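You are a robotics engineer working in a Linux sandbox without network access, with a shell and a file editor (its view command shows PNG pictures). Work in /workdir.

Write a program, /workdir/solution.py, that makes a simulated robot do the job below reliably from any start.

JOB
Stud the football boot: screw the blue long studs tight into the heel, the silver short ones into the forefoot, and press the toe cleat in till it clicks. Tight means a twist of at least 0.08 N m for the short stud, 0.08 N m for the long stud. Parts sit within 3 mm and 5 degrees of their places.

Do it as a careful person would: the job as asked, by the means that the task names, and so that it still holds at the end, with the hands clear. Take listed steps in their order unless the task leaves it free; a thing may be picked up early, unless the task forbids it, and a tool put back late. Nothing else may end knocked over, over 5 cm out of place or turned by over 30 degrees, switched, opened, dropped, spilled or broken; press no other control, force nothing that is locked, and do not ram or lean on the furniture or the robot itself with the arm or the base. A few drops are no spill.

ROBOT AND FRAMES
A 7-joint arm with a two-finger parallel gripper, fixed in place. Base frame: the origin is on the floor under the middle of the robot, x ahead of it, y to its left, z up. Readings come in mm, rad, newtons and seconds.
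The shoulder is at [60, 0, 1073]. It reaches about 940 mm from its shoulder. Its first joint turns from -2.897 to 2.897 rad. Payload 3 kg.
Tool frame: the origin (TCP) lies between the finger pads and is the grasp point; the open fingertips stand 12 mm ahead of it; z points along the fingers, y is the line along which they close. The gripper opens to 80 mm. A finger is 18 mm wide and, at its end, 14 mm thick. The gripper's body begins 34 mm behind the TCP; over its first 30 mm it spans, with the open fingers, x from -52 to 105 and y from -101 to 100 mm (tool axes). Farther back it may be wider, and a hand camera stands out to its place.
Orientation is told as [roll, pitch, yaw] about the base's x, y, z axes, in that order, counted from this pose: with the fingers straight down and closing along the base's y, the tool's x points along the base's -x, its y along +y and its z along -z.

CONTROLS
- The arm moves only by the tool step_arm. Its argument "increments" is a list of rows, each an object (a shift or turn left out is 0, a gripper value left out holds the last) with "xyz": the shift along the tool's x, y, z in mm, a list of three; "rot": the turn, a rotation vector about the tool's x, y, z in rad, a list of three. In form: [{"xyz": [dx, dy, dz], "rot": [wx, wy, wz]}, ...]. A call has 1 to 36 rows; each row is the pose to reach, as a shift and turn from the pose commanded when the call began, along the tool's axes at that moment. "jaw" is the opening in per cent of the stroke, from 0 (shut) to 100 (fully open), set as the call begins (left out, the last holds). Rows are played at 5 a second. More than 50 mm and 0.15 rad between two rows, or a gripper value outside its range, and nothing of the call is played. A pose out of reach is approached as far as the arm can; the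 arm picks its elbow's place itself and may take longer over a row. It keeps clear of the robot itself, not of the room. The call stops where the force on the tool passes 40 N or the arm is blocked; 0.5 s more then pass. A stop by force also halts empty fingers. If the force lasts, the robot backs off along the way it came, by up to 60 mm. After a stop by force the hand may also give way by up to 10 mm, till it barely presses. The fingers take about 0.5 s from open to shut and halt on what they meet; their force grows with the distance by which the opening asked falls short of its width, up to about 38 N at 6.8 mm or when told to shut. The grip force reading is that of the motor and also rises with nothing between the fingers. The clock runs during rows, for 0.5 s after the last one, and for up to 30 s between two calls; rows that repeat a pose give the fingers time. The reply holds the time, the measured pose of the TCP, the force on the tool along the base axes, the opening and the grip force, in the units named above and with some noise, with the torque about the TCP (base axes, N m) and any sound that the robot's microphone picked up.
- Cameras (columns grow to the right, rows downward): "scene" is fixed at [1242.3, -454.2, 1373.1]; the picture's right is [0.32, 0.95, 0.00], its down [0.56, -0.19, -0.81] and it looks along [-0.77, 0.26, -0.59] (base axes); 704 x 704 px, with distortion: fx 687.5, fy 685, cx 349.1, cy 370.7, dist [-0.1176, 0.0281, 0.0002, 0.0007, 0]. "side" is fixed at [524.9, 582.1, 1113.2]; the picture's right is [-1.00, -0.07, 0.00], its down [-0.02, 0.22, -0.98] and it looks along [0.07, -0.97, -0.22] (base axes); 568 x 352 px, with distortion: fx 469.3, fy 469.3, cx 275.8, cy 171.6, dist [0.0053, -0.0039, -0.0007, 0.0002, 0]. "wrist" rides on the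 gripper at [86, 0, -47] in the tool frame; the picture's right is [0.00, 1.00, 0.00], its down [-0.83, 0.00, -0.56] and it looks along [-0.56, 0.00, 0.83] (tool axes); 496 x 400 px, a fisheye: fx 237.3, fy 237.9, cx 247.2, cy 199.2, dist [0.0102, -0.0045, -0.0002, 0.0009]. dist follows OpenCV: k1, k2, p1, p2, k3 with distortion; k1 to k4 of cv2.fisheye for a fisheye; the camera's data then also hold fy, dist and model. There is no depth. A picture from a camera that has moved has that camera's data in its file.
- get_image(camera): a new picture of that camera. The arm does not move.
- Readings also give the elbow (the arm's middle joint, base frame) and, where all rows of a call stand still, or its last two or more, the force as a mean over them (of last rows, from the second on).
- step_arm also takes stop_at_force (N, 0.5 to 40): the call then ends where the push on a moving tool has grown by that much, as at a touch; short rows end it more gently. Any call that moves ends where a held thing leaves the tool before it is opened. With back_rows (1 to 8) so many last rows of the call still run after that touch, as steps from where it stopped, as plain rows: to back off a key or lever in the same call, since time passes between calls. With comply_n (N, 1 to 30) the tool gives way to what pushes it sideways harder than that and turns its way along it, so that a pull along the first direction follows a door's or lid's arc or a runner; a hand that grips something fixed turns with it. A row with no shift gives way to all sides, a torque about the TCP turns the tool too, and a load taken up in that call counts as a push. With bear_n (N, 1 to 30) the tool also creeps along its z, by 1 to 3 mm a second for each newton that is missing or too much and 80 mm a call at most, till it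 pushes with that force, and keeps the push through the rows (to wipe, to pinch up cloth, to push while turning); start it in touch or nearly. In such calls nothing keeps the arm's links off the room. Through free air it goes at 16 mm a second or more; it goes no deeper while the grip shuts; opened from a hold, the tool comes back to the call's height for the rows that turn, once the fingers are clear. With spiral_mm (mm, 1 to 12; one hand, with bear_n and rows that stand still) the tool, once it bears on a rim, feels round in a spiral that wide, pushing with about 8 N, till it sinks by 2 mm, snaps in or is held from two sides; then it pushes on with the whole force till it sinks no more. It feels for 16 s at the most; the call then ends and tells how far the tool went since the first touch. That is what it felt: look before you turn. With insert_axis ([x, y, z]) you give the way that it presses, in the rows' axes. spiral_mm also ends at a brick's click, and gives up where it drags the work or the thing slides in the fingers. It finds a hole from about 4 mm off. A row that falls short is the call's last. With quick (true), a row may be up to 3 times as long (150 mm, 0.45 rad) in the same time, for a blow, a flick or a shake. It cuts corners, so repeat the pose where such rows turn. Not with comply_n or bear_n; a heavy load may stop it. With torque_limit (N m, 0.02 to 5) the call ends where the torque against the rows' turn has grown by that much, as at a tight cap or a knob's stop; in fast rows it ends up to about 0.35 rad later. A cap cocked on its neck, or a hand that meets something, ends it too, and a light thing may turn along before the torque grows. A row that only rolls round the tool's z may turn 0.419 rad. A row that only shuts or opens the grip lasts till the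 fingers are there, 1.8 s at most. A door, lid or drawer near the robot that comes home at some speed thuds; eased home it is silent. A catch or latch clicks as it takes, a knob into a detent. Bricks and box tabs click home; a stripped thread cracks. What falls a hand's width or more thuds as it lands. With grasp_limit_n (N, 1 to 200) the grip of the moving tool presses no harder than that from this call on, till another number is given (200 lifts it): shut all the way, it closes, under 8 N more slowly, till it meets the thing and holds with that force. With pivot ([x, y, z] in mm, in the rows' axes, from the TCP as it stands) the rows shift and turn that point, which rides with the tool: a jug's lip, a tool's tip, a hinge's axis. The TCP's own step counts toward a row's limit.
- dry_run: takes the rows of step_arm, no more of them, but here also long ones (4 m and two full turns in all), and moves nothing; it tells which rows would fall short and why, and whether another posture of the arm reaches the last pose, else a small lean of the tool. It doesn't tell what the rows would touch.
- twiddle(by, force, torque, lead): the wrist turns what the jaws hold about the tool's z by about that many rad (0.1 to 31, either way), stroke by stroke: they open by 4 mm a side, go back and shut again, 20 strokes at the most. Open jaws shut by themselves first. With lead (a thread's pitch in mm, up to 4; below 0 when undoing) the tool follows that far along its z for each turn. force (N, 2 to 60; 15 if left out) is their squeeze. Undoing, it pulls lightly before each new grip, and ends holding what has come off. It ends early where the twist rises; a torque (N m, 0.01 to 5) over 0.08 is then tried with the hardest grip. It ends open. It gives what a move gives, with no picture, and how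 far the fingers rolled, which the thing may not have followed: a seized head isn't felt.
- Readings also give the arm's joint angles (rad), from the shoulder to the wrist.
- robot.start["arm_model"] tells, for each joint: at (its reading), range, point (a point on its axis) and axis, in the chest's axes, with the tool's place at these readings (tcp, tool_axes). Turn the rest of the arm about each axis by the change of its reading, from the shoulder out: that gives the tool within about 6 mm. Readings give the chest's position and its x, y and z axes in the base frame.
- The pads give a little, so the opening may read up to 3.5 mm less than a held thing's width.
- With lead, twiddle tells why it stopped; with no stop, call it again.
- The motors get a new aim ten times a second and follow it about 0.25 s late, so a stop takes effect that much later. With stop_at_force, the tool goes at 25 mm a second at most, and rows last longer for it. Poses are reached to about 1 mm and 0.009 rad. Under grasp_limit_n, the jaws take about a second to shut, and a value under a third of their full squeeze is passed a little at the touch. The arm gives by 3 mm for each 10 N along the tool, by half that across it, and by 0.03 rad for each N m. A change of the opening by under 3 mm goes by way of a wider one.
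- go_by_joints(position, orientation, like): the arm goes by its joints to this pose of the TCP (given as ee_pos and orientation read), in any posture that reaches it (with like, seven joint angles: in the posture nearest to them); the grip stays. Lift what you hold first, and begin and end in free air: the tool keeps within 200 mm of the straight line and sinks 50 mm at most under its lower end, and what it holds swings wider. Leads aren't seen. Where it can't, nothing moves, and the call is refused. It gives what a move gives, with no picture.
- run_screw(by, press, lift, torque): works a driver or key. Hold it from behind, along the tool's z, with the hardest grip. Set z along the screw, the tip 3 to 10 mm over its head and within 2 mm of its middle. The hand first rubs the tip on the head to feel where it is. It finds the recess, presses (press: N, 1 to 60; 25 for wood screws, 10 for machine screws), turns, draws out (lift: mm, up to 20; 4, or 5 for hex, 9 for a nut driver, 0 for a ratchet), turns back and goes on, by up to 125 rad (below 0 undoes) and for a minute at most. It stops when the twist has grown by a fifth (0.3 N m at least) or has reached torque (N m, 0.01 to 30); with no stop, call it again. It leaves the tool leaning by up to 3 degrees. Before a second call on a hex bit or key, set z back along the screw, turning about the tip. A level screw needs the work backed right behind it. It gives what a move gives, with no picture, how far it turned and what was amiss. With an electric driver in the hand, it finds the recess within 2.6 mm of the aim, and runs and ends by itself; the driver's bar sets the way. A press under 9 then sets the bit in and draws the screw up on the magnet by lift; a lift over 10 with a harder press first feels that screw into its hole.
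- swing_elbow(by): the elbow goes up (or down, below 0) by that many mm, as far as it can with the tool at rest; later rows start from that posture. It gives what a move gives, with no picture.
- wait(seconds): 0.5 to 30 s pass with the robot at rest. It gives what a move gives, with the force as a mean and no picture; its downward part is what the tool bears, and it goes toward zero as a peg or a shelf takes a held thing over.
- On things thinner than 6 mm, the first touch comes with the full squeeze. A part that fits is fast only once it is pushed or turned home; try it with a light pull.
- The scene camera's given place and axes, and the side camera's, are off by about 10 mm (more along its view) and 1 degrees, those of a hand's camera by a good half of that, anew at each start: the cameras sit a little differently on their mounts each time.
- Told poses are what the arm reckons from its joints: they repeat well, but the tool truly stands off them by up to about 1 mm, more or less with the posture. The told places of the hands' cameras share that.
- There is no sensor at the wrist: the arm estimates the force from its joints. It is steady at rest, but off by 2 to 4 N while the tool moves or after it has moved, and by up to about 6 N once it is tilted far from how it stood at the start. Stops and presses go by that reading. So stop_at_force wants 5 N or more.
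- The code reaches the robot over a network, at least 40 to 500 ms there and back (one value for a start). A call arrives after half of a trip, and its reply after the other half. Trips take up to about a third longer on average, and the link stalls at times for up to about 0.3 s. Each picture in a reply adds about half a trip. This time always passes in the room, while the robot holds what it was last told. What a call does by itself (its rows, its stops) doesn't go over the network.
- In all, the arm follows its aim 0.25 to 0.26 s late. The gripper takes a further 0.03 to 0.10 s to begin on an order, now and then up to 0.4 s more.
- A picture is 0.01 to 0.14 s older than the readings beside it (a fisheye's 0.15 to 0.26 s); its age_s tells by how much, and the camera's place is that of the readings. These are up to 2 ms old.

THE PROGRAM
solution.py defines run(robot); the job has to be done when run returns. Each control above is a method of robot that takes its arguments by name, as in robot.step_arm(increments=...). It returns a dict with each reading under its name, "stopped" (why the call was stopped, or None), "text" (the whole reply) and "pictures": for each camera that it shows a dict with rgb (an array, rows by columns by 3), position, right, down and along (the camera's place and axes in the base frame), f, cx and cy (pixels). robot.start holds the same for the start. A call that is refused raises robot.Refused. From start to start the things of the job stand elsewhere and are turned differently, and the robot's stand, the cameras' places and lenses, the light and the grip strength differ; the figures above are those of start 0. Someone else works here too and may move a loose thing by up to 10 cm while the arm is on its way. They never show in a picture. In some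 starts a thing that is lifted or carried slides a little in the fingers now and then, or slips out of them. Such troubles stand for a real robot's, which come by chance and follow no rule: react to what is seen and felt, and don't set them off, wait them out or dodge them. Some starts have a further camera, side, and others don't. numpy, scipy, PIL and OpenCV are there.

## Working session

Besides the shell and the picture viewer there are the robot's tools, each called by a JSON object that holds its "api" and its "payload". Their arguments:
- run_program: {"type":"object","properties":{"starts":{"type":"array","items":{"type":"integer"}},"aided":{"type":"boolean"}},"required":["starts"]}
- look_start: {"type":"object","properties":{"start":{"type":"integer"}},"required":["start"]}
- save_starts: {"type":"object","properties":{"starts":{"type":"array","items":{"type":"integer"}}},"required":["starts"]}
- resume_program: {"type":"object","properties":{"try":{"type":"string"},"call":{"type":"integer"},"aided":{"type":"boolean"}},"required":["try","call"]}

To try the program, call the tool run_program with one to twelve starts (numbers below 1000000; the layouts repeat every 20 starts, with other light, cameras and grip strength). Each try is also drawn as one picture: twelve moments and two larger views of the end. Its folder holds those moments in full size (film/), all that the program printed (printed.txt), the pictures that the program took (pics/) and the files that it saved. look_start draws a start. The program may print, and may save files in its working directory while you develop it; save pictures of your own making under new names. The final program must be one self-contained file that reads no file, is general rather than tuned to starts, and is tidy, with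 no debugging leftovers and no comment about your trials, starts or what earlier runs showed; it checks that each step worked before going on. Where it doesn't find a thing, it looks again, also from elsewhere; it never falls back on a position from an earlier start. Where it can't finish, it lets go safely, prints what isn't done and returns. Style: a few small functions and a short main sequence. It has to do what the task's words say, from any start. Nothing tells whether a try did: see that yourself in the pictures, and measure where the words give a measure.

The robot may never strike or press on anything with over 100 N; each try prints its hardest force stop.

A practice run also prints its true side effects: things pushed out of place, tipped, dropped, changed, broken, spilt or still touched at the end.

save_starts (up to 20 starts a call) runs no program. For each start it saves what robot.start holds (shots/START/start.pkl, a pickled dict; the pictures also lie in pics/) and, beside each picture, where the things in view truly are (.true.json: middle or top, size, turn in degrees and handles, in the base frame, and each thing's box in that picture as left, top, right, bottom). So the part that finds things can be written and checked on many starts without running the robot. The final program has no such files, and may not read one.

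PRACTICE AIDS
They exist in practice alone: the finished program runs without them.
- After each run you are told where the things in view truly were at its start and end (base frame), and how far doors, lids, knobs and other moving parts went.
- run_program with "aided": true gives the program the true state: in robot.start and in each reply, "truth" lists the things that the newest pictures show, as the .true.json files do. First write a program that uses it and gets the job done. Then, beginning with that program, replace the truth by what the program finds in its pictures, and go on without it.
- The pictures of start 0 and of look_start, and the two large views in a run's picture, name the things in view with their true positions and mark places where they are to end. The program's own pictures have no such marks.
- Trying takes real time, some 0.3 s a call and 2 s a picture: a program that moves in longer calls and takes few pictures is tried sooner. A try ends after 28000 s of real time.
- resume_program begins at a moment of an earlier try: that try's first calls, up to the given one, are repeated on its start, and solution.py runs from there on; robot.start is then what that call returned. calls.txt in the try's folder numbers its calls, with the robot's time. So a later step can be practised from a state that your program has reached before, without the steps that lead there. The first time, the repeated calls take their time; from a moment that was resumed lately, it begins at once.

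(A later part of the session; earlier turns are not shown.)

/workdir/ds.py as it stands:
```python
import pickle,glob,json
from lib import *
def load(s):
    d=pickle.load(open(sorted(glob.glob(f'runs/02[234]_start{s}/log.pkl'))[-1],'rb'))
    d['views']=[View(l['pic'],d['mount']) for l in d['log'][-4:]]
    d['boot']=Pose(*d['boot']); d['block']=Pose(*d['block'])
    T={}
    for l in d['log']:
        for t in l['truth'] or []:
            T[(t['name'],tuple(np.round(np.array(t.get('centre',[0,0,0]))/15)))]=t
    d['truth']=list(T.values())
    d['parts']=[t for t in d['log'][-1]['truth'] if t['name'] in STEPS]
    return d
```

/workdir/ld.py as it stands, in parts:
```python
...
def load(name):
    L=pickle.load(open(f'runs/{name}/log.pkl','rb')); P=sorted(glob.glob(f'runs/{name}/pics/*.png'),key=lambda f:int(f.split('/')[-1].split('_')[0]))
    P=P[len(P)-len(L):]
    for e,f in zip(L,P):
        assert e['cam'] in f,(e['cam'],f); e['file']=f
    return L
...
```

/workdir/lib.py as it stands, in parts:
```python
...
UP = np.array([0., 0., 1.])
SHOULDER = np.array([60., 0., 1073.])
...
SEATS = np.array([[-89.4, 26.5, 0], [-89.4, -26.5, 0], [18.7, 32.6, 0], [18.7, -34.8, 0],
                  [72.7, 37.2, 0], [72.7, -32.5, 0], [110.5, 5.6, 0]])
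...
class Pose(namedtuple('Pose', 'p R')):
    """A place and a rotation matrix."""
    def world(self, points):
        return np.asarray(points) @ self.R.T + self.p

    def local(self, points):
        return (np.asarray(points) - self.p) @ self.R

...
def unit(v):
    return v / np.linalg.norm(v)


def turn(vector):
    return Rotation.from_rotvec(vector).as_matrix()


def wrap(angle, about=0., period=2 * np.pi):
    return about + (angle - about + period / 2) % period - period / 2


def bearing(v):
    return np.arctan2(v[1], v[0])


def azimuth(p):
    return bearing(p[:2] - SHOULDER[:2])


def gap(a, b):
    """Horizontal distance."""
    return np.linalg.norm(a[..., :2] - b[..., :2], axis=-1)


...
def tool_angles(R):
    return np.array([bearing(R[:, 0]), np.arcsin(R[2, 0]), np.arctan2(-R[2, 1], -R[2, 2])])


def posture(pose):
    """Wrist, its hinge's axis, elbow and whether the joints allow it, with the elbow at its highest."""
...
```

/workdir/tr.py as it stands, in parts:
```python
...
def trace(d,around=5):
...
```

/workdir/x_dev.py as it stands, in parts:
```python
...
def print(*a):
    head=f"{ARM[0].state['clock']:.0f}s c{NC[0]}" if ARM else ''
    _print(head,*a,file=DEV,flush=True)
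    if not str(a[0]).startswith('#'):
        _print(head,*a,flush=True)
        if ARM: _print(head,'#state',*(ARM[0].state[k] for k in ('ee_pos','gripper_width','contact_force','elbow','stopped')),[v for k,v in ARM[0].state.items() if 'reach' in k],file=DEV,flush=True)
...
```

```bash
cd /workdir && grep -l -i "blocked" runs/03[0-7]*/dev.txt runs/02[89]*/dev.txt 2>/dev/null; grep -n -i "blocked" runs/03[0-7]*/dev.txt runs/02[89]*/dev.txt | cut -c1-260 | head -40
```

```text
runs/037_start178/dev.txt
runs/037_start178/dev.txt:121:1143s c261 #state [617.4, 316.3, 745.8] 28.6 [-0.6, 0.9, -3.8] [246.1, 220.3, 1226.0] stopped in row 18: the arm was blocked (forearm on something outside); the commanded pose is now the measured one []
runs/037_start178/dev.txt:134:1222s c296 #stopped stopped in row 18: the arm was blocked (forearm on something outside); the comma [665.9, 309.7, 766.0] 17.6
runs/037_start178/dev.txt:136:1222s c296 #state [665.9, 309.7, 766.0] 17.6 [-1.0, -0.7, -1.6] [243.0, 241.1, 1194.9] stopped in row 18: the arm was blocked (forearm on something outside); the commanded pose is now the measured one []
```

```bash
cd /workdir && sed -n 100,150p runs/037_start178/dev.txt | grep -Ev '#(hue|spots|oblong|block)' | cut -c1-220; python3 - <<'E'
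import pickle,numpy as np
from lib import *
T=pickle.load(open('runs/037_start178/trace.pkl','rb'))
np.set_printoptions(precision=0,suppress=True,linewidth=200)
for n,c,a,r,st in T:
    if 245<=n<=300:
        R=Rotation.from_euler('xyz',r['orientation']).as_matrix()@np.diag([-1,1,-1]); P=Pose(np.array(r['ee_pos']),R)
        print(n,c,len(a.get('increments',[])),st[-3:],P.p,np.degrees(tool_angles(R)),'elbow',np.array(r['elbow']),'model',posture(P)[2],(r['stopped'] or '')[:40])
E
```

```text
1071s c230 #fit 0.52 [('s', 0, 236, 0.83, -1), ('s', 180, 113, 0.63, -1)]
1071s c230 #fit 0.21 [('t', 0, 107, 0.6, 0), ('t', 180, 47, 0.51, 1)]
1071s c230 #fit 0.2 [('t', 90, -75, 0.35, 1), ('t', 180, -88, 0.36, 2)]
1071s c230 #fit 0.18 [('t', 90, -80, 0.33, -2), ('t', 180, -98, 0.34, 0)]
1071s c230 #fit 0.17 [('t', 90, -133, 0.26, 2), ('s', 40, -160, 0.18, 0)]
1071s c230 #seen [('short stud', 0, [602.7, 283.4, 729.5])]
1071s c230 #grip 1.45 margin 2.2 angles [39.  0. -0.] in hand [-3.  0.  5.] open 27.3 release 0
1095s c236 #lowered False [ 0.5 -0.5 -0.2]
1097s c238 #width 15.7 expected 17.3 force 26.2
1108s c245 #set down [ 0.4  0.  -1. ] 15.7
1112s c248 #views [(1.3, -30, 300, 790), (1.3, 170, 140, 790), (1.5, 80, 120, 790)]
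1122s c255 #fit 0.63 [('s', 40, 216, 0.8, -1), ('s', 0, 16, 0.48, -2)]
1122s c255 #fit 0.23 [('t', 90, -88, 0.32, -2), ('s', 40, -136, 0.22, -2)]
1122s c255 #fit 0.21 [('t', 0, -74, 0.33, 2), ('s', 122, -92, 0.3, -2)]
1122s c255 #fit 0.19 [('t', 90, -137, 0.26, -2), ('t', 0, -166, 0.21, -2)]
1122s c255 #fit 0.18 [('t', 0, -142, 0.24, -2), ('t', 90, -142, 0.26, -2)]
1122s c255 #seen [('short stud', 40, [620.8, 325.4, 728.8])]
1122s c255 #grip 1.17 margin 3.5 angles [177. -10.  -0.] in hand [-0.  -0.   5.6] open 28.5 release 30
1143s c261 #lowered True [-2.4 -9.1 11.5]
1143s c261 Setback: the fingers met something on their way to the short stud.
1143s c261 #state [617.4, 316.3, 745.8] 28.6 [-0.6, 0.9, -3.8] [246.1, 220.3, 1226.0] stopped in row 18: the arm was blocked (forearm on something outside); the commanded pose is now the measured one []
1166s c276 #survey s0.30@349,242 s0.28@361,233 s0.24@561,414 s0.21@854,209 s0.21@538,435^ s0.44@619,327 s0.27@547,243 s0.26@595,94 s0.24@637,181 s0.21@398,194
1166s c276 #views [(1.3, 30, 360, 790), (1.3, -130, 200, 790), (1.3, 130, 100, 790)]
1187s c285 #fit 0.75 [('s', 40, 284, 0.91, -1), ('s', 0, 88, 0.59, -1)]
1187s c285 #fit 0.32 [('t', 90, -40, 0.4, 2), ('t', 0, -76, 0.34, -1)]
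1187s c285 #fit 0.18 [('t', 0, -112, 0.28, 1), ('t', 90, -133, 0.26, -1)]
1187s c285 #fit 0.18 [('t', 90, -146, 0.24, 1), ('t', 0, -153, 0.23, 1)]
1187s c285 #fit 0.18 [('t', 0, -149, 0.23, 0), ('t', 90, -153, 0.23, 2)]
1187s c285 #seen [('short stud', 40, [620.7, 324.7, 728.8])]
1187s c285 #grip 1.17 margin 3.5 angles [ 0. 10. -0.] in hand [ 0.  -0.   5.6] open 28.5 release -30
1210s c290 #lowered True [-0.1  0.6 -0.9]
1212s c292 #width 17.6 expected 18.5 force 25.8
1222s c296 #stopped stopped in row 18: the arm was blocked (forearm on something outside); the comma [665.9, 309.7, 766.0] 17.6
1222s c296 Setback: the hand met something or lost what it held.
1222s c296 #state [665.9, 309.7, 766.0] 17.6 [-1.0, -0.7, -1.6] [243.0, 241.1, 1194.9] stopped in row 18: the arm was blocked (forearm on something outside); the commanded pose is now the measured one []
1238s c303 #set down [-0.1 -0.4 -0.8] 17.6
1267s c321 #survey s0.30@349,242 s0.28@361,233 s0.24@561,414 s0.21@854,209 s0.21@538,435^ s0.43@629,325 s0.29@547,243 s0.27@638,180 s0.27@594,94 s0.26@531,436^ s0.25@856,209 s0.24@546,399 s0.23@442,150 s0.22@738,268 s0.2
1267s c321 #views [(1.3, 30, 360, 790), (1.3, -130, 200, 790), (1.3, 130, 100, 790)]
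1285s c328 #fit 0.69 [('s', 40, 270, 0.9, -1), ('s', 0, 79, 0.58, -2)]
1285s c328 #fit 0.28 [('t', 90, -48, 0.39, 1), ('t', 0, -86, 0.32, -1)]
1285s c328 #fit 0.2 [('t', 0, -114, 0.28, 2), ('t', 90, -131, 0.25, -2)]
1285s c328 #fit 0.19 [('t', 0, -175, 0.2, 1), ('s', 180, -175, 0.15, -2)]
1285s c328 #seen [('short stud', 40, [628.1, 322.8, 728.8])]
1285s c328 #grip 1.17 margin 3.5 angles [141. -10.  -0.] in hand [ 0.  -0.   5.6] open 28.5 release 30
1303s c333 #lowered True [-0.2  0.9 -0.8]
1305s c335 #width 17.6 expected 18.5 force 25.7
1316s c342 #set down [ 0.3 -0.3  0.3] 17.6
1319s c345 #views [(1.3, 110, 80, 790), (1.3, -150, 180, 790), (1.3, 10, 340, 790)]
245 step_arm 12 ['lower', 'touch', 'follow'] [631. 321. 734.] [-40.   0.  -0.] elbow [ 313.  145. 1221.] model [ 314.  143. 1221.] stopped in row 12: the force on the tool
246 step_arm 1 ['move', 'glide', 'follow'] [630. 321. 734.] [-40.   0.  -0.] elbow [ 313.  145. 1221.] model [ 314.  143. 1222.] 
247 step_arm 1 ['fetch', 'set_down', 'jaws'] [630. 321. 734.] [-40.   0.  -0.] elbow [ 313.  145. 1221.] model [ 314.  143. 1222.] 
248 step_arm 2 ['move', 'glide', 'follow'] [630. 321. 764.] [-40.   0.  -0.] elbow [ 304.  138. 1241.] model [ 304.  138. 1241.] 
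249 step_arm 5 ['travel', 'glide', 'follow'] [608. 336. 789.] [-31.   0.  -0.] elbow [ 290.  134. 1263.] model [ 287.  139. 1263.] 
251 step_arm 22 ['travel', 'glide', 'follow'] [649. 320. 790.] [-176.    0.   -0.] elbow [ 266.  197. 1232.] model [ 304.  133. 1245.] 
252 step_arm 3 ['travel', 'glide', 'follow'] [653. 317. 790.] [170.  -0.   0.] elbow [ 262.  206. 1226.] model [ 306.  132. 1244.] 
254 step_arm 6 ['travel', 'glide', 'follow'] [715. 353. 789.] [150.   0.  -0.] elbow [ 296.  208. 1161.] model [ 332.  146. 1180.] 
256 step_arm 8 ['travel', 'glide', 'follow'] [620. 325. 769.] [177. -10.   0.] elbow [ 236.  221. 1236.] model [ 295.  136. 1255.] 
257 step_arm 1 ['move', 'glide', 'follow'] [619. 326. 769.] [177. -10.   0.] elbow [ 236.  222. 1236.] model [ 295.  136. 1256.] 
258 step_arm 1 ['move', 'glide', 'follow'] [620. 325. 768.] [177. -10.  -0.] elbow [ 237.  220. 1236.] model [ 295.  136. 1255.] 
259 step_arm 7 ['lower', 'touch', 'follow'] [620. 325. 742.] [177. -10.   0.] elbow [ 245.  227. 1218.] model [ 305.  140. 1238.] 
260 step_arm 11 ['lower', 'touch', 'follow'] [618. 319. 748.] [177. -10.  -0.] elbow [ 244.  221. 1227.] model [ 302.  137. 1245.] stopped in row 7: the arm was blocked (f
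261 step_arm 19 ['lower', 'touch', 'follow'] [617. 316. 746.] [177. -10.  -0.] elbow [ 246.  220. 1226.] model [ 303.  136. 1245.] stopped in row 18: the arm was blocked (
262 step_arm 1 ['recover', 'let_go', 'jaws'] [617. 316. 746.] [177. -10.  -0.] elbow [ 246.  220. 1226.] model [ 303.  136. 1244.] 
263 step_arm 2 ['move', 'glide', 'follow'] [617. 316. 776.] [177. -10.  -0.] elbow [ 235.  214. 1246.] model [ 291.  130. 1264.] 
264 step_arm 7 ['move', 'glide', 'follow'] [617. 316. 970.] [177. -10.  -0.] elbow [ 174.  155. 1337.] model [ 212.   90. 1348.] 
266 step_arm 7 ['move', 'glide', 'follow'] [ 558.  194. 1059.] [-159.    0.   -0.] elbow [ 132.   19. 1391.] model [ 129.   27. 1392.] 
267 swing_elbow 0 ['survey', 'find_block', 'search_patch'] [ 558.  194. 1060.] [-159.    0.   -0.] elbow [ 132.   19. 1391.] model [ 129.   27. 1392.] 
269 step_arm 13 ['move', 'glide', 'follow'] [595. 214. 966.] [110.  -0.  -0.] elbow [ 171.  117. 1357.] model [ 196.   54. 1366.] 
271 step_arm 13 ['move', 'glide', 'follow'] [586. 195. 965.] [-159.   -0.    0.] elbow [ 173.   81. 1369.] model [ 186.   47. 1371.] 
273 step_arm 13 ['move', 'glide', 'follow'] [605. 186. 965.] [-70.  -0.   0.] elbow [ 188.   76. 1364.] model [ 198.   47. 1366.] 
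275 step_arm 13 ['move', 'glide', 'follow'] [614. 205. 965.] [20. -0. -0.] elbow [ 201.   73. 1358.] model [ 208.   55. 1359.] 
277 step_arm 10 ['travel', 'glide', 'follow'] [598. 315. 790.] [30.  0. -0.] elbow [ 266.  156. 1273.] model [ 282.  130. 1275.] 
279 step_arm 22 ['travel', 'glide', 'follow'] [632. 343. 790.] [-115.   -0.   -0.] elbow [ 239.  230. 1221.] model [ 297.  142. 1247.] 
280 step_arm 3 ['travel', 'glide', 'follow'] [635. 346. 790.] [-129.   -0.    0.] elbow [ 236.  235. 1216.] model [ 298.  143. 1245.] 
281 swing_elbow 0 ['inspect', 'look_round', 'travel'] [635. 346. 790.] [-130.   -0.    0.] elbow [ 272.  185. 1239.] model [ 298.  144. 1245.] 
283 step_arm 17 ['travel', 'glide', 'follow'] [635. 307. 790.] [130.   0.  -0.] elbow [ 245.  216. 1233.] model [ 298.  127. 1257.] 
284 swing_elbow 0 ['inspect', 'look_round', 'travel'] [635. 308. 789.] [130.  -0.  -0.] elbow [ 268.  181. 1248.] model [ 298.  128. 1257.] 
286 step_arm 22 ['travel', 'glide', 'follow'] [626. 319. 767.] [-81.   0.   0.] elbow [ 316.  109. 1244.] model [ 302.  136. 1246.] 
287 step_arm 13 ['travel', 'glide', 'follow'] [620. 324. 769.] [-0. 10.  0.] elbow [ 323.   82. 1248.] model [ 295.  135. 1256.] 
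288 step_arm 1 ['move', 'glide', 'follow'] [620. 325. 769.] [-0. 10. -0.] elbow [ 323.   84. 1248.] model [ 295.  135. 1256.] 
289 step_arm 7 ['lower', 'touch', 'follow'] [620. 324. 741.] [-0. 10. -0.] elbow [ 332.   90. 1230.] model [ 305.  140. 1238.] 
290 step_arm 10 ['lower', 'touch', 'follow'] [620. 325. 733.] [-0. 10.  0.] elbow [ 334.   92. 1225.] model [ 308.  142. 1233.] 
291 step_arm 1 ['move', 'glide', 'follow'] [620. 325. 733.] [-0. 10.  0.] elbow [ 334.   92. 1225.] model [ 308.  142. 1233.] 
292 step_arm 1 ['take', 'take', 'jaws'] [620. 325. 733.] [ 0. 10.  0.] elbow [ 334.   92. 1225.] model [ 308.  142. 1232.] 
293 step_arm 1 ['move', 'glide', 'follow'] [619. 325. 757.] [-0. 10.  0.] elbow [ 328.   85. 1240.] model [ 299.  138. 1249.] 
295 step_arm 22 ['travel', 'glide', 'follow'] [642. 316. 754.] [-138.    0.   -0.] elbow [ 310.  141. 1228.] model [ 313.  137. 1229.] 
296 step_arm 18 ['travel', 'glide', 'follow'] [666. 310. 766.] [126. -21.  -2.] elbow [ 243.  241. 1195.] model [ 311.  145. 1225.] stopped in row 18: the arm was blocked (
297 step_arm 1 ['recover', 'let_go', 'follow'] [665. 310. 790.] [126. -21.  -2.] elbow [ 237.  237. 1211.] model [ 303.  141. 1240.] 
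298 step_arm 22 ['travel', 'glide', 'follow'] [641. 319. 767.] [-108.   -0.    0.] elbow [ 311.  129. 1237.] model [ 308.  136. 1238.] 
299 step_arm 11 ['travel', 'glide', 'follow'] [628. 324. 752.] [-40.  10.  -0.] elbow [ 315.  126. 1234.] model [ 304.  144. 1236.] 
300 step_arm 1 ['move', 'glide', 'follow'] [628. 322. 752.] [-40.  10.   0.] elbow [ 313.  127. 1235.] model [ 304.  143. 1237.] 
```

```bash
cd /workdir && cat kin.py; ls runs/037_start178 | head; ls runs/037_start178/film; cat runs/037_start178/printed.txt
```

```text
from head import *
import pickle
S=pickle.load(open('shots/4/start.pkl','rb')); M=S['arm_model']
AT,PT,AX,RG=(np.array(M[k],float) for k in('at','point','axis','range')); PT=PT+[0,0,1073]
def fk(q):
    R=np.eye(3); t=np.zeros(3); pts=[]
    for k in range(7):
        pts.append(R@PT[k]+t); Q=turn(unit(AX[k])*(q[k]-AT[k])); t=t+R@(PT[k]-Q@PT[k]); R=R@Q
    return R@(np.array(M['tcp'])+[0,0,1073])+t, R@np.array(M['tool_axes']).T, np.array(pts)
def swivel(p,R,phi):
    """q5, q6, elbow for an elbow swung by phi from its highest place"""
    z=R[:,2]; q=p-207.1*z; d=q-SHOULDER; d=unit(d-(d@z)*z)
    for it in range(30):
        w=q-88*d; L=np.linalg.norm(w-SHOULDER); u=(w-SHOULDER)/L
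        if L>716: 
            if it>10: return None
            L=716
        a=(326.6**2-392.8**2+L*L)/(2*L); h=np.sqrt(max(326.6**2-a*a,0))
        n=turn(u*phi)@unit(UP-u[2]*u); e=SHOULDER+a*u+h*n; m=np.cross(u,n)
        f=turn(-m*0.2116)@unit(w-e)
        j6=unit(np.cross(f,z)); d2=np.cross(j6,z); d2*=np.sign(d2@d)
        d=unit(d+d2)
    return np.arctan2(f@d,f@z), e, w, L, np.arctan2(d@R[:,1],-d@R[:,0])
if __name__=='__main__':
    p,R,pts=fk(AT); print(swivel(p,R,0.), AT[5:])
    from scipy.optimize import least_squares
    def ik(p,R,q0):
        def f(q):
            a,b,pts=fk(q); return np.r_[a-p,200*Rot.from_matrix(b@R.T).as_rotvec(), 0.002*(1400-pts[3,2])]
        s=least_squares(f,np.clip(q0,RG[:,0]+.03,RG[:,1]-.03),bounds=(RG[:,0]+.02,RG[:,1]-.02),max_nfev=60)
        return s.x, np.linalg.norm(s.fun[:6])
    for r in (500,600,650,700,750,800):
        line=f'r{r}'
        for head in (0,20,40,60,90,130):
            q=np.array([0,.5,0,1.6,0,.5,-.78]); last=None
            for th in range(0,76,5):
                R=Rz(np.radians(head))@Ry(-np.radians(th))@R0; p=np.array([60+r,0,735.])
                q,e=ik(p,R,q)
                if e<1: pts=fk(q)[2]; last=(th,int(pts[3,2]),int(pts[4,2]))
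            line+=f' | h{head} {last}'
        print(line,flush=True)
calls.txt
dev.txt
film
film.png
log.pkl
pics
printed.txt
solution.py
trace.pkl
00_0s.png
01_23s.png
02_58s.png
03_93s.png
04_261s.png
05_350s.png
06_587s.png
07_790s.png
08_1147s.png
09_1420s.png
10_1896s.png
11_2077s.png
1143s c261 Setback: the fingers met something on their way to the short stud.
1222s c296 Setback: the hand met something or lost what it held.
2075s c554 The boot is studded.
2077s c555 real 2413 cpu 242 MB 202
```

```bash
cd /workdir && cat > t18.py <<'E'
import pickle,json,glob,numpy as np
from lib import *
np.set_printoptions(precision=0,suppress=True,linewidth=200)
def model(s):
    M=pickle.load(open(f'shots/{s%20}/start.pkl','rb'))['arm_model']
    return M
M=model(18); AT,PT,AX=(np.array(M[k],float) for k in('at','point','axis')); PT=PT+[0,0,1073]
def fk(q):
    R=np.eye(3); t=np.zeros(3); pts=[]; ax=[]
    for k in range(7):
        pts.append(R@PT[k]+t); ax.append(R@unit(AX[k])); Q=turn(unit(AX[k])*(q[k]-AT[k])); t=t+R@(PT[k]-Q@PT[k]); R=R@Q
    return R@(np.array(M['tcp'])+[0,0,1073])+t, R@np.array(M['tool_axes']).T, np.array(pts), np.array(ax)
def P(r): return Pose(np.array(r['ee_pos']),Rotation.from_euler('xyz',r['orientation']).as_matrix()@np.diag([-1,1,-1]))
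if __name__=='__main__':
    T=pickle.load(open('runs/037_start178/trace.pkl','rb')); L=pickle.load(open('runs/037_start178/log.pkl','rb'))
    e=[e for e in L if e['call']<=261 and e['extra']][-1]; boot=Pose(*e['extra']['boot']); print(boot.p,np.degrees(bearing(boot.R[:,0])))
    for n,c,a,r,st in T:
        if n in (259,260,261,296,297):
            p,R,pts,ax=fk(r['joint angles']); w,h,el,_=posture(P(r))
            print(n,p-P(r).p,'wrist',boot.local(pts[5]),'model',boot.local(w),'j6 axis',100*ax[5]@boot.R,'hinge',100*h@boot.R,'fore',100*ax[4]@boot.R)
            for sgn in (1,-1): print('     end',boot.local(pts[5]+sgn*130*ax[5]))
E
python3 t18.py
```

```text
[459. 423. 865.] 48.15629127809044
259 [ 0. -0.  0.] wrist [ -58. -105.   65.] model [ -75. -152.   70.] j6 axis [59. 80. -5.] hinge [  5.  99. -14.] fore [ 41. -35. -84.]
     end [19.  0. 58.]
     end [-135. -209.   72.]
260 [ 1. -0.  0.] wrist [ -64. -107.   72.] model [ -82. -154.   76.] j6 axis [60. 80. -4.] hinge [  7.  99. -13.] fore [ 40. -35. -85.]
     end [14. -4. 67.]
     end [-143. -211.   77.]
261 [ 0. -0.  0.] wrist [ -67. -108.   69.] model [ -85. -155.   73.] j6 axis [61. 79. -4.] hinge [  7.  99. -13.] fore [ 39. -34. -85.]
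     end [12. -5. 64.]
     end [-146. -212.   74.]
296 [ 0.  0. -0.] wrist [ -20. -129.   88.] model [ -23. -168.  103.] j6 axis [ 31.  88. -35.] hinge [-17.  92. -34.] fore [ 49. -47. -74.]
     end [ 21. -14.  42.]
     end [ -61. -243.  133.]
297 [-0.  1. -0.] wrist [ -20. -127.  112.] model [ -24. -166.  126.] j6 axis [ 32.  88. -35.] hinge [-15.  93. -34.] fore [ 51. -47. -72.]
     end [ 21. -13.  66.]
     end [ -61. -242.  157.]
```

View /workdir/runs/037_start178/film/08_1147s.png

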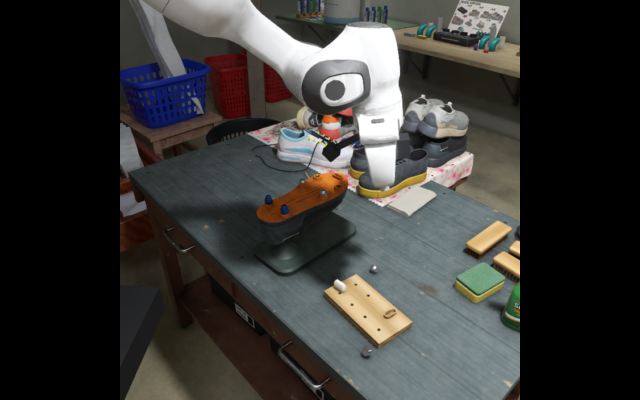

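```bash
cd /workdir && cat > t19.py <<'E'
from t18 import *
import collections
D=collections.defaultdict(list)
for d in glob.glob('runs/037_*'):
    T=pickle.load(open(d+'/trace.pkl','rb'))
    for i,(n,c,a,r,st) in enumerate(T):
        pose=P(r)
        if pose.p[2]>900 or c not in('step_arm','swing_elbow'): continue
        p,R,pts,ax=fk(r['joint angles']); w,h,el,_=posture(pose)
        al=unit(pts[5]-SHOULDER); lift=unit(UP-al[2]*al); e=np.array(r['elbow'])-SHOULDER
        sw=np.arctan2(e@np.cross(al,lift),e@lift)
        key='swing' if c=='swing_elbow' else 'travel' if 'travel' in st else 'lower' if 'lower' in st else 'other'
        D[key].append((np.degrees(sw),np.degrees(np.arccos(ax[5]@h)),np.linalg.norm(pts[5]-w),pts[5][2]-w[2],(pts[5]+130*ax[5])[2]-(w+130*h)[2],np.linalg.norm(el-r['elbow']),el[2]-r['elbow'][2]))
for k,v in D.items():
    v=np.array(v); print(k,len(v),'swivel, hinge dev, wrist dev, wrist dz, end dz, elbow dev, elbow drop')
    for q in (0,2,10,50,90,98,100): print('  ',q,np.percentile(v,q,axis=0))
E
python3 t19.py; cat t7.py par.sh ed.py
```

```text
travel 510 swivel, hinge dev, wrist dev, wrist dz, end dz, elbow dev, elbow drop
   0 [-52.   0.   0. -50. -85.   0. -62.]
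   2 [-29.   0.   1. -13. -17.   1.   0.]
   10 [-19.   2.   3.  -1.  -1.   8.   1.]
   50 [ 0. 11. 17. -0.  0. 45.  4.]
   90 [ 17.  26.  39.   1.   1. 101.  21.]
   98 [ 28.  45.  68.   2.   5. 153.  37.]
   100 [ 42. 168. 174.  86. 112. 275. 100.]
other 715 swivel, hinge dev, wrist dev, wrist dz, end dz, elbow dev, elbow drop
   0 [-36.   0.   0. -35. -81.   0. -70.]
   2 [-20.   0.   1. -12. -24.   1.  -9.]
   10 [-14.   1.   2.  -5.  -4.   6.   1.]
   50 [ 3.  8. 12. -0. -0. 38.  4.]
   90 [18. 25. 38.  1.  1. 83. 12.]
   98 [ 23.  90. 121.   4.   7. 106.  20.]
   100 [ 26. 168. 175. 102. 115. 236.  71.]
lower 305 swivel, hinge dev, wrist dev, wrist dz, end dz, elbow dev, elbow drop
   0 [-36.   0.   0. -35. -82.   1. -70.]
   2 [-21.   0.   0.  -9. -22.   1.  -4.]
   10 [-15.   1.   1.  -5.  -6.   4.   0.]
   50 [ 1.  6. 10. -0. -0. 31.  3.]
   90 [14. 27. 41.  1.  2. 83. 11.]
   98 [ 22.  70.  93.   8.  22. 107.  20.]
   100 [ 27. 163. 174. 102. 112. 236.  71.]
swing 46 swivel, hinge dev, wrist dev, wrist dz, end dz, elbow dev, elbow drop
   0 [-30.   0.   0. -22. -57.   1.   1.]
   2 [-23.   0.   1. -13. -28.  10.   1.]
   10 [-15.   3.   4.  -6.  -6.  20.   1.]
   50 [ 3. 11. 17. -0. -0. 49.  6.]
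   90 [13. 19. 29.  0.  0. 75.  9.]
   98 [ 15.  29.  45.   1.   2. 112.  20.]
   100 [ 15.  41.  61.   1.   7. 187.  45.]
from t6 import *
import io,contextlib
def true_part(t):
    k=t['name']; c=np.array(t['centre']); z0=t['foot_top_z'][0] if t['tilt']==0 else 720
    floor=720 if z0<725 else 743 if (k=='toe cleat' and c[2]>746.5) else 736
    z0=720 if z0<725 else 730.5 if 'stud' in k else 736
    pose=SHAPES[k].resting(t['tilt'],rad(t['yaw']),level(c,z0))
    pose=pose.shifted(-level(pose.R[:,2]*(SHAPES[k].corners[:,2].max()-FOOT)/2,0))
    return Part(k,t['tilt'],pose,floor,100,1)
ims=[]
for s in map(int,sys.argv[1:]):
    d,b=bench_of(s); t=[t for t in d['truth'] if t['name']=='stud block'][0]; b.block=Pose(level(t['centre'],736),turn(rad(t['yaw'])*UP))
    b.parts=[true_part(t) for t in d['parts']]; b.chart()
    c=cells((b.block.p+b.boot.p)/2); im=np.dstack([np.where(b.heights>0,b.heights//2+100,0).astype(np.uint8)]*3)
    for p in b.bare: cv2.circle(im,tuple(cells(p)),3,(0,120,0),-1)
    cv2.circle(im,tuple(cells(SHOULDER)),775,(255,0,255),3)
    for t in d['truth']:
        if t['name']=='shoe cleaner spray':
            cv2.polylines(im,[cells(np.array([[-1,-1,0],[1,-1,0],[1,1,0],[-1,1,0]])*[50,26,0]@turn(rad(t['yaw'])*UP).T+t['centre'])],True,(0,0,255),4)
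    line=''; t0=time.time()
    for kind in STEPS:
        part=min((p for p in b.parts if p.kind==kind),key=lambda p:p.tilt); line+=f' |{kind[0]}{part.tilt}'
        for n in range(6):
            try:
                o=io.StringIO()
                with contextlib.redirect_stdout(o): g=choose_grip(b,part)
                m=o.getvalue().split()[3]; line+=('' if m=='3.5' else f' m{m}')
                b.parts=[p for p in b.parts if p is not part]
                if g.release is None: break
                pose=choose_station(b,part,g); new=pose.carrying(g.pose.inside(part.pose))
            except Trouble as e: line+=' FAIL '+str(e); b.parts=[p for p in b.parts if p is not part]; break
            line+=f" [{np.degrees(tool_angles(g.pose.R)[1]):.0f}>{g.release}]{g.rest} d{gap(new.p,part.pose.p):.0f}"
            cv2.circle(im,tuple(cells(new.p)),12,(0,255,255),-1); cv2.line(im,tuple(cells(new.p)),tuple(cells(new.p+100*pose.R[:,0])),(0,255,255),4)
            h=bearing(new.R[:,2]) if g.rest%180 else bearing(new.R[:,1])-np.pi/2
            part=Part(kind,g.rest,SHAPES[kind].resting(g.rest,h,level(new.p,720)),720,100,1); b.parts.append(part)
    print(s,line,round(time.time()-t0),flush=True)
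    cv2.imwrite(f'v/m{s}.png',cv2.resize(cv2.getRectSubPix(im,(1000,1000),tuple(map(float,c))),(300,300),interpolation=cv2.INTER_AREA))
export OMP_NUM_THREADS=1 OPENBLAS_NUM_THREADS=1; (python3 $1 60 61 62 63 64 65 66 67 68 69 > o1.txt 2>&1 &  python3 $1 70 71 72 73 74 75 76 77 78 79 > o2.txt 2>&1; wait); cat o1.txt o2.txt
def sub(f,a,b):
    f='src/'+{'a':'a_base','b':'b_find','c':'c_parts','d':'d_bench','e':'e_plan','f':'f_job'}[f]+'.py'
    s=open(f).read(); assert s.count(a)==1,(f,s.count(a),a); open(f,'w').write(s.replace(a,b))
def between(f,a,b,new):
    f='src/'+{'a':'a_base','b':'b_find','c':'c_parts','d':'d_bench','e':'e_plan','f':'f_job'}[f]+'.py'
    s=open(f).read(); i=s.index(a); j=s.index(b,i) if b else len(s); open(f,'w').write(s[:i]+new+s[j:])
```

```bash
cd /workdir && cat > t20.py <<'E'
from t18 import *
for d in sorted(glob.glob('runs/037_*')):
    T=pickle.load(open(d+'/trace.pkl','rb')); last=-9
    for i,(n,c,a,r,st) in enumerate(T):
        pose=P(r)
        if pose.p[2]>900 or c not in('step_arm','swing_elbow'): continue
        p,R,pts,ax=fk(r['joint angles']); w,h,el,ok=posture(pose)
        dev=np.degrees(np.arccos(ax[5]@h))
        if dev>48:
            if n>last+3 or c=='swing_elbow': print(d[-3:],n,c[:5],st[-3],'r',round(gap(pose.p,SHOULDER)),'z',round(pose.p[2]),'rel head',round(np.degrees(wrap(bearing(pose.R[:,0])-azimuth(pose.p)))),'pitch',round(np.degrees(tool_angles(pose.R)[1])),'dev',round(dev),'q',np.degrees(r['joint angles']),'wz',round(pts[5][2]),round(w[2]),ok)
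            last=n
E
python3 t20.py
```

```text
161 494 step_ travel r 453 z 769 rel head 81 pitch -10 dev 51 q [ 79.  35. -43. 140.  40.  22.  77.] wz 969 983 True
165 47 step_ travel r 551 z 855 rel head -157 pitch -26 dev 139 q [ 23.  23.  34. 141.  18.  -4. -46.] wz 1014 1040 True
165 297 step_ travel r 387 z 771 rel head 86 pitch -32 dev 67 q [139.  50. -57. 149.  36.  25.  89.] wz 946 989 True
165 420 step_ travel r 459 z 753 rel head -118 pitch -31 dev 72 q [-33.  46.  46. 147. -13.  -2. -77.] wz 919 969 True
165 471 step_ travel r 451 z 769 rel head 161 pitch -10 dev 147 q [ 46.  24. -10. 149.  15.  -1.  10.] wz 959 983 True
165 478 step_ move r 451 z 759 rel head 160 pitch -10 dev 139 q [ 43.  26.  -7. 148.  15.  -3.  10.] wz 948 971 True
166 46 step_ travel r 649 z 762 rel head -158 pitch -32 dev 106 q [ 42.  48.  28. 118.  19. -11. -54.] wz 909 906 True
177 395 step_ travel r 733 z 771 rel head 122 pitch -32 dev 52 q [ 85.  74. -53.  89.  38.  30.  53.] wz 918 957 True
177 405 step_ travel r 722 z 856 rel head -30 pitch 52 dev 168 q [  21.   43.   29.  102. -114.   38.  -59.] wz 1019 933 False
177 414 step_ move r 722 z 769 rel head -30 pitch 52 dev 164 q [  23.   54.   26.   97. -123.   40.  -52.] wz 940 838 False
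178 478 step_ travel r 540 z 753 rel head -30 pitch 30 dev 152 q [  10.   34.   -6.  123. -112.   11.  -42.] wz 965 890 True
```

```bash
cd /workdir && cat > t21.py <<'E'
from t18 import *
np.set_printoptions(precision=1,suppress=True,linewidth=200)
import sys
for d in sorted(glob.glob(sys.argv[1])):
    T=pickle.load(open(d+'/trace.pkl','rb')); L=pickle.load(open(d+'/log.pkl','rb'))
    ex=[e for e in L if e['extra'].get('kind')=='toe cleat']
    if not ex: continue
    c0=min(e['call'] for e in ex); print(d)
    for i,(n,c,a,r,st) in enumerate(T):
        if n>c0 and ('offer' in st and 'lower' in st or 'press_in' in st):
            e=[e for e in ex if e['call']<=n][-1]; boot=Pose(*e['extra']['boot']); held=Pose(*e['extra']['held'])
            print('  ',n,st[-3],{k:v for k,v in a.items() if k!='increments'},boot.local(P(r).world(held.p))-SEATS[6],'held',held.p,'lean',np.degrees(tool_angles(P(r).R)[1:]),'F',np.array(r['contact_force']),r['gripper_width'],r.get('heard'),(r['stopped'] or '')[-50:] if 'spiral_mm' in a else '')
E
python3 t21.py 'runs/037_*'; grep -c '' runs/036_start166/calls.txt; tail -42 runs/036_start166/calls.txt | tr '\n' ' '; cat src/f_job.py | sed -n '/def press_in/,/def look_at/p'
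```

```text
runs/037_start161
   567 lower {'stop_at_force': 5} [-0.3  0.8 16.5] held [-0.1  0.1  9.6] lean [-0.3  0.2] F [-1.3  2.5  0.9] 11.0 None 
   568 lower {'stop_at_force': 5} [-1.2 -0.9  3.3] held [-0.1  0.1  9.6] lean [-0.3  0.1] F [0.5 1.3 0.8] 11.0 snap 
   569 fit {'jaw': 28.75} [-0.7 -0.9  3.7] held [-0.1  0.1  9.6] lean [0.3 0.1] F [-1.   1.3  1.3] 23.2 None 
runs/037_start165
   548 lower {'stop_at_force': 5} [ 1.3 -0.7 16.1] held [-0.5  1.2 10.6] lean [0.3 0.3] F [-1.6 -0.5 -0.1] 11.5 None 
   549 lower {'stop_at_force': 5} [ 1.  -0.5  6.5] held [-0.5  1.2 10.6] lean [-0.1 -0.1] F [-0.9 -0.3  0.7] 11.5 None 
   550 <lambda> {'bear_n': 8, 'spiral_mm': 4} [ 1.4 -1.3  3. ] held [-0.5  1.2 10.6] lean [-0.6  0.1] F [-1.6  0.2  1.2] 11.5 snap  sides; the commanded pose is now the measured one
   551 fit {'jaw': 29.375} [ 1.4 -1.3  3. ] held [-0.5  1.2 10.6] lean [-0.6  0.1] F [-1.1  0.   1.1] 23.3 None 
runs/037_start166
   352 lower {'stop_at_force': 5} [ 0.5  0.3 16.8] held [ 0.4  0.  10.1] lean [-1.6  1.2] F [-0.4 -0.3  1.7] 11.2 None 
   353 lower {'stop_at_force': 5} [ 0.4 -0.5  4.1] held [ 0.4  0.  10.1] lean [-1.5  1.2] F [-0.7 -1.4  3.7] 11.2 None 
   354 <lambda> {'bear_n': 8, 'spiral_mm': 4} [ 0.3 -0.5  3.1] held [ 0.4  0.  10.1] lean [-0.5  0.8] F [0.2 2.7 3.6] 11.2 snap  sides; the commanded pose is now the measured one
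   355 fit {'jaw': 28.999999999999996} [ 0.1 -0.5  3. ] held [ 0.4  0.  10.1] lean [-0.5  0.8] F [ 0.  -0.9  4. ] 23.1 None 
runs/037_start177
   625 lower {'stop_at_force': 5} [ 0.1 -0.1 16.2] held [ 0.2 -0.2 10. ] lean [-1.6  4.4] F [ 0.3 -0.6 -0.3] 10.9 None 
   626 lower {'stop_at_force': 5} [ 0.7 -1.8  5.2] held [ 0.2 -0.2 10. ] lean [-1.5  4.4] F [ 2.4 -1.4 -0.4] 10.9 None 
   627 <lambda> {'bear_n': 8, 'spiral_mm': 4} [ 1.1 -2.2  3.9] held [ 0.2 -0.2 10. ] lean [-0.9  4.1] F [ 3.1  3.1 -0.8] 10.9 snap  sides; the commanded pose is now the measured one
   628 fit {'jaw': 28.624999999999996} [ 1.1 -2.3  3.9] held [ 0.2 -0.2 10. ] lean [-0.9  4.1] F [-0.4 -0.6 -2.1] 23.1 None 
runs/037_start178
   543 lower {'stop_at_force': 5} [-0.4 -0.6 16.3] held [-0.4 -0.  10.1] lean [ 0.1 -0. ] F [ 1.  -0.8 -1. ] 11.2 None 
   544 lower {'stop_at_force': 5} [-0.4 -0.   4. ] held [-0.4 -0.  10.1] lean [-0.2  0.3] F [ 0.  -0.1  0.7] 11.2 None 
   545 <lambda> {'bear_n': 8, 'spiral_mm': 4} [-0.9 -0.   2.8] held [-0.4 -0.  10.1] lean [-0.3 -0. ] F [-0.2 -0.3 -0.4] 11.2 snap  sides; the commanded pose is now the measured one
   546 fit {'jaw': 28.999999999999996} [-0.9 -0.   2.7] held [-0.4 -0.  10.1] lean [-0.3 -0. ] F [-0.4 -0.6 -0.3] 23.2 None 
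395
354 1701.6 s step_arm 355 1704.1 s step_arm 356 1706.6 s step_arm 357 1709.1 s step_arm 358 1710.4 s step_arm 359 1711.5 s step_arm 360 1712.9 s step_arm 361 1714.2 s step_arm 362 1714.6 s get_image 363 1718.4 s step_arm 364 1719.7 s swing_elbow 365 1720.1 s get_image 366 1724.4 s step_arm 367 1724.8 s get_image 368 1728.6 s step_arm 369 1729.0 s get_image 370 1732.8 s step_arm 371 1733.2 s get_image 372 1737.0 s step_arm 373 1737.4 s get_image 374 1745.6 s step_arm 375 1748.2 s step_arm 376 1748.6 s get_image 377 1753.8 s step_arm 378 1754.2 s get_image 379 1759.8 s step_arm 380 1760.2 s get_image 381 1766.1 s step_arm 382 1767.2 s step_arm 383 1769.0 s step_arm 384 1771.3 s step_arm 385 1772.7 s step_arm 386 1774.0 s step_arm 387 1775.3 s step_arm 388 1780.4 s step_arm 389 1780.8 s get_image 390 1784.9 s step_arm 391 1785.3 s get_image 392 1790.9 s step_arm 393 1793.0 s step_arm 394 1793.5 s get_image 395 1795.6 s step_arm def press_in(bench):
    """Presses the cleat, harder each time, till it is heard to click."""
    arm = bench.arm
    for push in (dict(bear_n=8, spiral_mm=4), dict(bear_n=16), dict(bear_n=26)):
        if not arm.clicked:
            arm.call('step_arm', increments=[{}] * 8, **push)
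            print('#press', push, arm.state.get('heard'), arm.pose.p, arm.state['stopped'])
    if not arm.clicked:
        raise Trouble('the cleat did not click')
    bench.holding = None
    arm.jaws(arm.width + 12)


def look_at_seat(bench, seat):
```

```bash
cd /workdir
cat src/[a-f]_*.py > lib.py; time bash par.sh t7.py > t7_before.txt; cut -c1-260 t7_before.txt
```

```text
#survey s0.99@636,-546 s0.63@608,-408 l0.57@729,-340 s0.52@733,-434 l0.51@740,-470 s0.47@646,-451 s0.30@648,-362 s0.30@645,-348 s0.29@675,-184 s0.28@699,-189 s0.22@516,-348 s0.22@559,-449 s0.21@664,-361 s0.21@515,-263 s0.21@519,-299 s0.20@808,-481 s0.20@685,-4
Traceback (most recent call last):
  File "/workdir/t7.py", line 26, in <module>
    with contextlib.redirect_stdout(o): g=choose_grip(b,part)
                                          ~~~~~~~~~~~^^^^^^^^
  File "/workdir/lib.py", line 844, in choose_grip
    ways = sorted(((cost + extra + bench.doubt(grip), margin, grip) for cost, grip in ways_to_grip(part, bench.block)
  File "/workdir/lib.py", line 844, in <genexpr>
    ways = sorted(((cost + extra + bench.doubt(grip), margin, grip) for cost, grip in ways_to_grip(part, bench.block)
                                   ~~~~~~~~~~~^^^^^^
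  File "/workdir/lib.py", line 702, in doubt
    return sum(gap(grip.pose.p, pose.p) < 15 and np.trace(grip.pose.R.T @ pose.R) > 2.9 for pose in self.failed) / 2
                                                                                                    ^^^^^^^^^^^
AttributeError: 'Bench' object has no attribute 'failed'
#survey s0.63@686,271 s0.51@645,318 s0.50@710,94 s0.47@698,95 s0.46@699,147 l0.42@574,265 s0.42@643,205 l0.41@653,133 s0.34@423,241 s0.24@422,266 s0.22@437,251 s0.21@462,200 s0.20@713,186
Traceback (most recent call last):
  File "/workdir/t7.py", line 26, in <module>
    with contextlib.redirect_stdout(o): g=choose_grip(b,part)
                                          ~~~~~~~~~~~^^^^^^^^
  File "/workdir/lib.py", line 844, in choose_grip
    ways = sorted(((cost + extra + bench.doubt(grip), margin, grip) for cost, grip in ways_to_grip(part, bench.block)
  File "/workdir/lib.py", line 844, in <genexpr>
    ways = sorted(((cost + extra + bench.doubt(grip), margin, grip) for cost, grip in ways_to_grip(part, bench.block)
                                   ~~~~~~~~~~~^^^^^^
  File "/workdir/lib.py", line 702, in doubt
    return sum(gap(grip.pose.p, pose.p) < 15 and np.trace(grip.pose.R.T @ pose.R) > 2.9 for pose in self.failed) / 2
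                                                                                                    ^^^^^^^^^^^
AttributeError: 'Bench' object has no attribute 'failed'
real	0m4.808s
user	0m8.501s
sys	0m0.676s
```

```bash
cd /workdir && cat t6.py | head -30; sed -i 's/b.parts=\[true_part(t) for t in d\[.parts.\]\]; b.chart()/b.parts=[true_part(t) for t in d["parts"]]; b.failed=[]; b.chart()/' t7.py; time bash par.sh t7.py | grep -v '^#' > t7_before.txt; cut -c1-330 t7_before.txt
```

```text
from ds import *
import time,sys
B=pickle.load(open('blocks.pkl','rb'))
def bench_of(s):
    d=load(s); b=Bench.__new__(Bench); b.parts=[]; b.fitted=[]; b.boot=d['boot']; b.block=Pose(*B[s])
    V=[View(l['pic'],d['mount']) for l in d['log'] if l['cam']=='wrist']
    b.bare,b.clutter=map_table(V,b.block,b.boot); b.note_parts(V[-4:],b.block.p,260)
    return d,b
if __name__=='__main__':
  ims=[]
  for s in range(60,80):
    d,b=bench_of(s); C=np.array([t['centre'] for t in d['parts']])
    print(s,' '.join(f"{p.kind[0]}{p.score:.2f}"+('' if gap(C,p.pose.p).min()<10 else 'X') for p in b.parts),'missing',[t['name'] for t,c in zip(d['parts'],C) if min(gap(c,p.pose.p) for p in b.parts)>10])
    t0=time.time()
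    try: st,h=choose_station(b,b.block.p)
    except Trouble: st=None; print('NO STATION')
    c=cells((b.block.p+b.boot.p)/2); im=np.dstack([np.where(b.heights>0,b.heights//2+100,0).astype(np.uint8)]*3)
    for p in b.bare: cv2.circle(im,tuple(cells(p)),3,(0,120,0),-1)
    cv2.circle(im,tuple(cells(SHOULDER)),770,(255,0,255),3)
    for t in d['truth']:
        if t['name']=='shoe cleaner spray':
            cv2.polylines(im,[cells(np.array([[-1,-1,0],[1,-1,0],[1,1,0],[-1,1,0]])*[50,26,0]@turn(rad(t['yaw'])*UP).T+t['centre'])],True,(0,0,255),4)
    if st is not None:
        cv2.circle(im,tuple(cells(st)),12,(0,255,255),-1); cv2.line(im,tuple(cells(st)),tuple(cells(st+100*tool(h)[:,0])),(0,255,255),4)
        print('   station r',gap(st,SHOULDER).round(),'h',np.degrees(wrap(h-azimuth(st))).round(),round(time.time()-t0,1))
    ims.append(cv2.resize(cv2.getRectSubPix(im,(1000,1000),tuple(map(float,c))),(300,300),interpolation=cv2.INTER_AREA))
  cv2.imwrite('v/a.png',np.vstack([np.hstack(ims[i:i+5]) for i in range(0,20,5)]))
60  |l0 |l107 [20>20]107 d163 [-26>40]40 d15 [-10>30]0 d0 |s0 [-10>-10]0 d119 |s0 |s0 |s180 [-32>52]90 d116 [-32>52]0 d0 |t0 7
61  |l0 |l107 [0>0]107 d27 [-26>40]40 d0 [-10>30]0 d0 |s0 [-0>0]0 d42 |s0 |s0 [0>0]0 d50 |s180 [-10>48]122 d132 [-32>50]40 d0 [-10>30]0 d0 |t0 16
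62  |l0 |l107 [0>0]107 d36 [-26>40]40 d0 [-10>30]0 d0 |s0 |s0 |s0 |s0 |t0 8
63  |l0 |l107 [-26>40]40 d14 [-10>30]0 d0 |s0 |s0 |s0 |s0 [0>0]0 d87 |t0 [0>0]0 d40 26
64  |l107 [0>0]107 d38 [-26>40]40 d0 [-10>30]0 d15 |l107 [-26>40]40 d18 [-10>30]0 d0 |s0 |s0 |s0 |s122 [-20>12]90 d19 [-32>52]0 d0 |t0 [-0>0]0 d33 22
65  |l0 [-20>-20]0 d62 |l0 |s0 [-0>0]0 d50 |s0 m2.2 |s0 [-0>0]0 d39 |s122 [0>0]122 d25 [-32>50]40 d191 [-10>30]0 d0 |t0 19
66  |l0 |l90 [-32>52]0 d29 |s0 |s0 |s0 |s0 [10>10]0 d67 |t0 7
67  |l0 |l107 [0>0]107 d32 [-26>40]40 d21 [0>40]0 d0 |s0 |s0 |s0 m2.2 |s180 [-20>38]122 d24 [-26>52]40 d30 [-10>30]0 d0 |t0 [0>0]0 d22 10
68  |l0 |l107 [-20>46]40 d42 [-10>30]0 d0 |s0 |s0 |s122 [-32>50]40 d26 [-10>30]0 d0 |s122 [0>0]122 d62 [-32>50]40 d15 [10>-30]0 d0 |t0 10
69  |l0 [-10>-10]0 d131 |l107 m2.2 [10>-6]90 d33 [-32>52]0 d0 |s0 |s0 |s90 [-0>50]40 d50 [-10>30]0 d0 |s122 [-26>52]40 d37 [-10>30]0 d0 |t0 [-20>-20]0 d135 9
70  |l0 |l90 [-20>30]40 d29 [0>-32]0 d47 |s0 m2.2 [0>0]0 d51 |s0 |s0 |s0 |t0 [0>0]0 d26 16
71  |l0 |l0 [0>0]0 d45 |s0 |s0 |s0 [0>0]0 d42 |s0 |t0 8
72  |l0 m2.2 |l0 m2.2 |s0 [-10>-10]0 d155 |s0 |s0 |s122 [20>20]122 d92 [-32>50]40 d0 [-10>30]0 d0 |t0 7
73  |l0 |l107 [36>-30]40 d69 [10>-30]0 d34 |s0 |s0 |s0 |s122 [-26>52]40 d65 [-10>30]0 d0 |t180 [-0>0]180 d86 [0>0]180 d0 [-32>52]90 d60 [52>-32]0 d0 9
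74  |l0 |l0 |s0 |s0 |s0 |s90 [40>40]90 d131 [-32>52]0 d0 |t0 4
75  |l0 m2.2 |l107 [-26>40]40 d29 [-10>30]0 d0 |s0 |s0 |s0 |s0 [10>10]0 d100 |t90 [0>0]90 d59 [-32>52]0 d62 9
76  |l0 |l107 [0>-16]90 d164 [-32>52]0 d0 |s0 |s0 |s0 |s0 |t90 [30>30]90 d141 [-32>52]0 d0 7
77  |l0 |l0 m1 [0>0]0 d48 |s40 [-10>30]0 d6 |s122 [40>40]122 d99 [-32>50]40 d15 [-10>30]0 d0 |s180 [-32>52]90 d31 [-20>30]40 d0 [-10>30]0 d0 |s180 [-32>52]90 d51 [0>0]90 d128 [-32>52]0 d15 |t0 [0>0]0 d40 60
78  |l0 |l0 [0>0]0 d43 |s0 |s0 |s0 m2.2 [0>0]0 d48 |s122 [-32>50]40 d28 [-10>30]0 d0 |t0 20
79  |l0 |l107 m2.2 [-20>46]40 d170 [-10>30]0 d0 |s0 [-0>0]0 d86 |s0 |s0 |s0 |t180 [-0>0]180 d65 [-32>52]90 d216 [-32>52]0 d0 16
real	3m19.173s
user	6m5.192s
sys	0m3.279s
```

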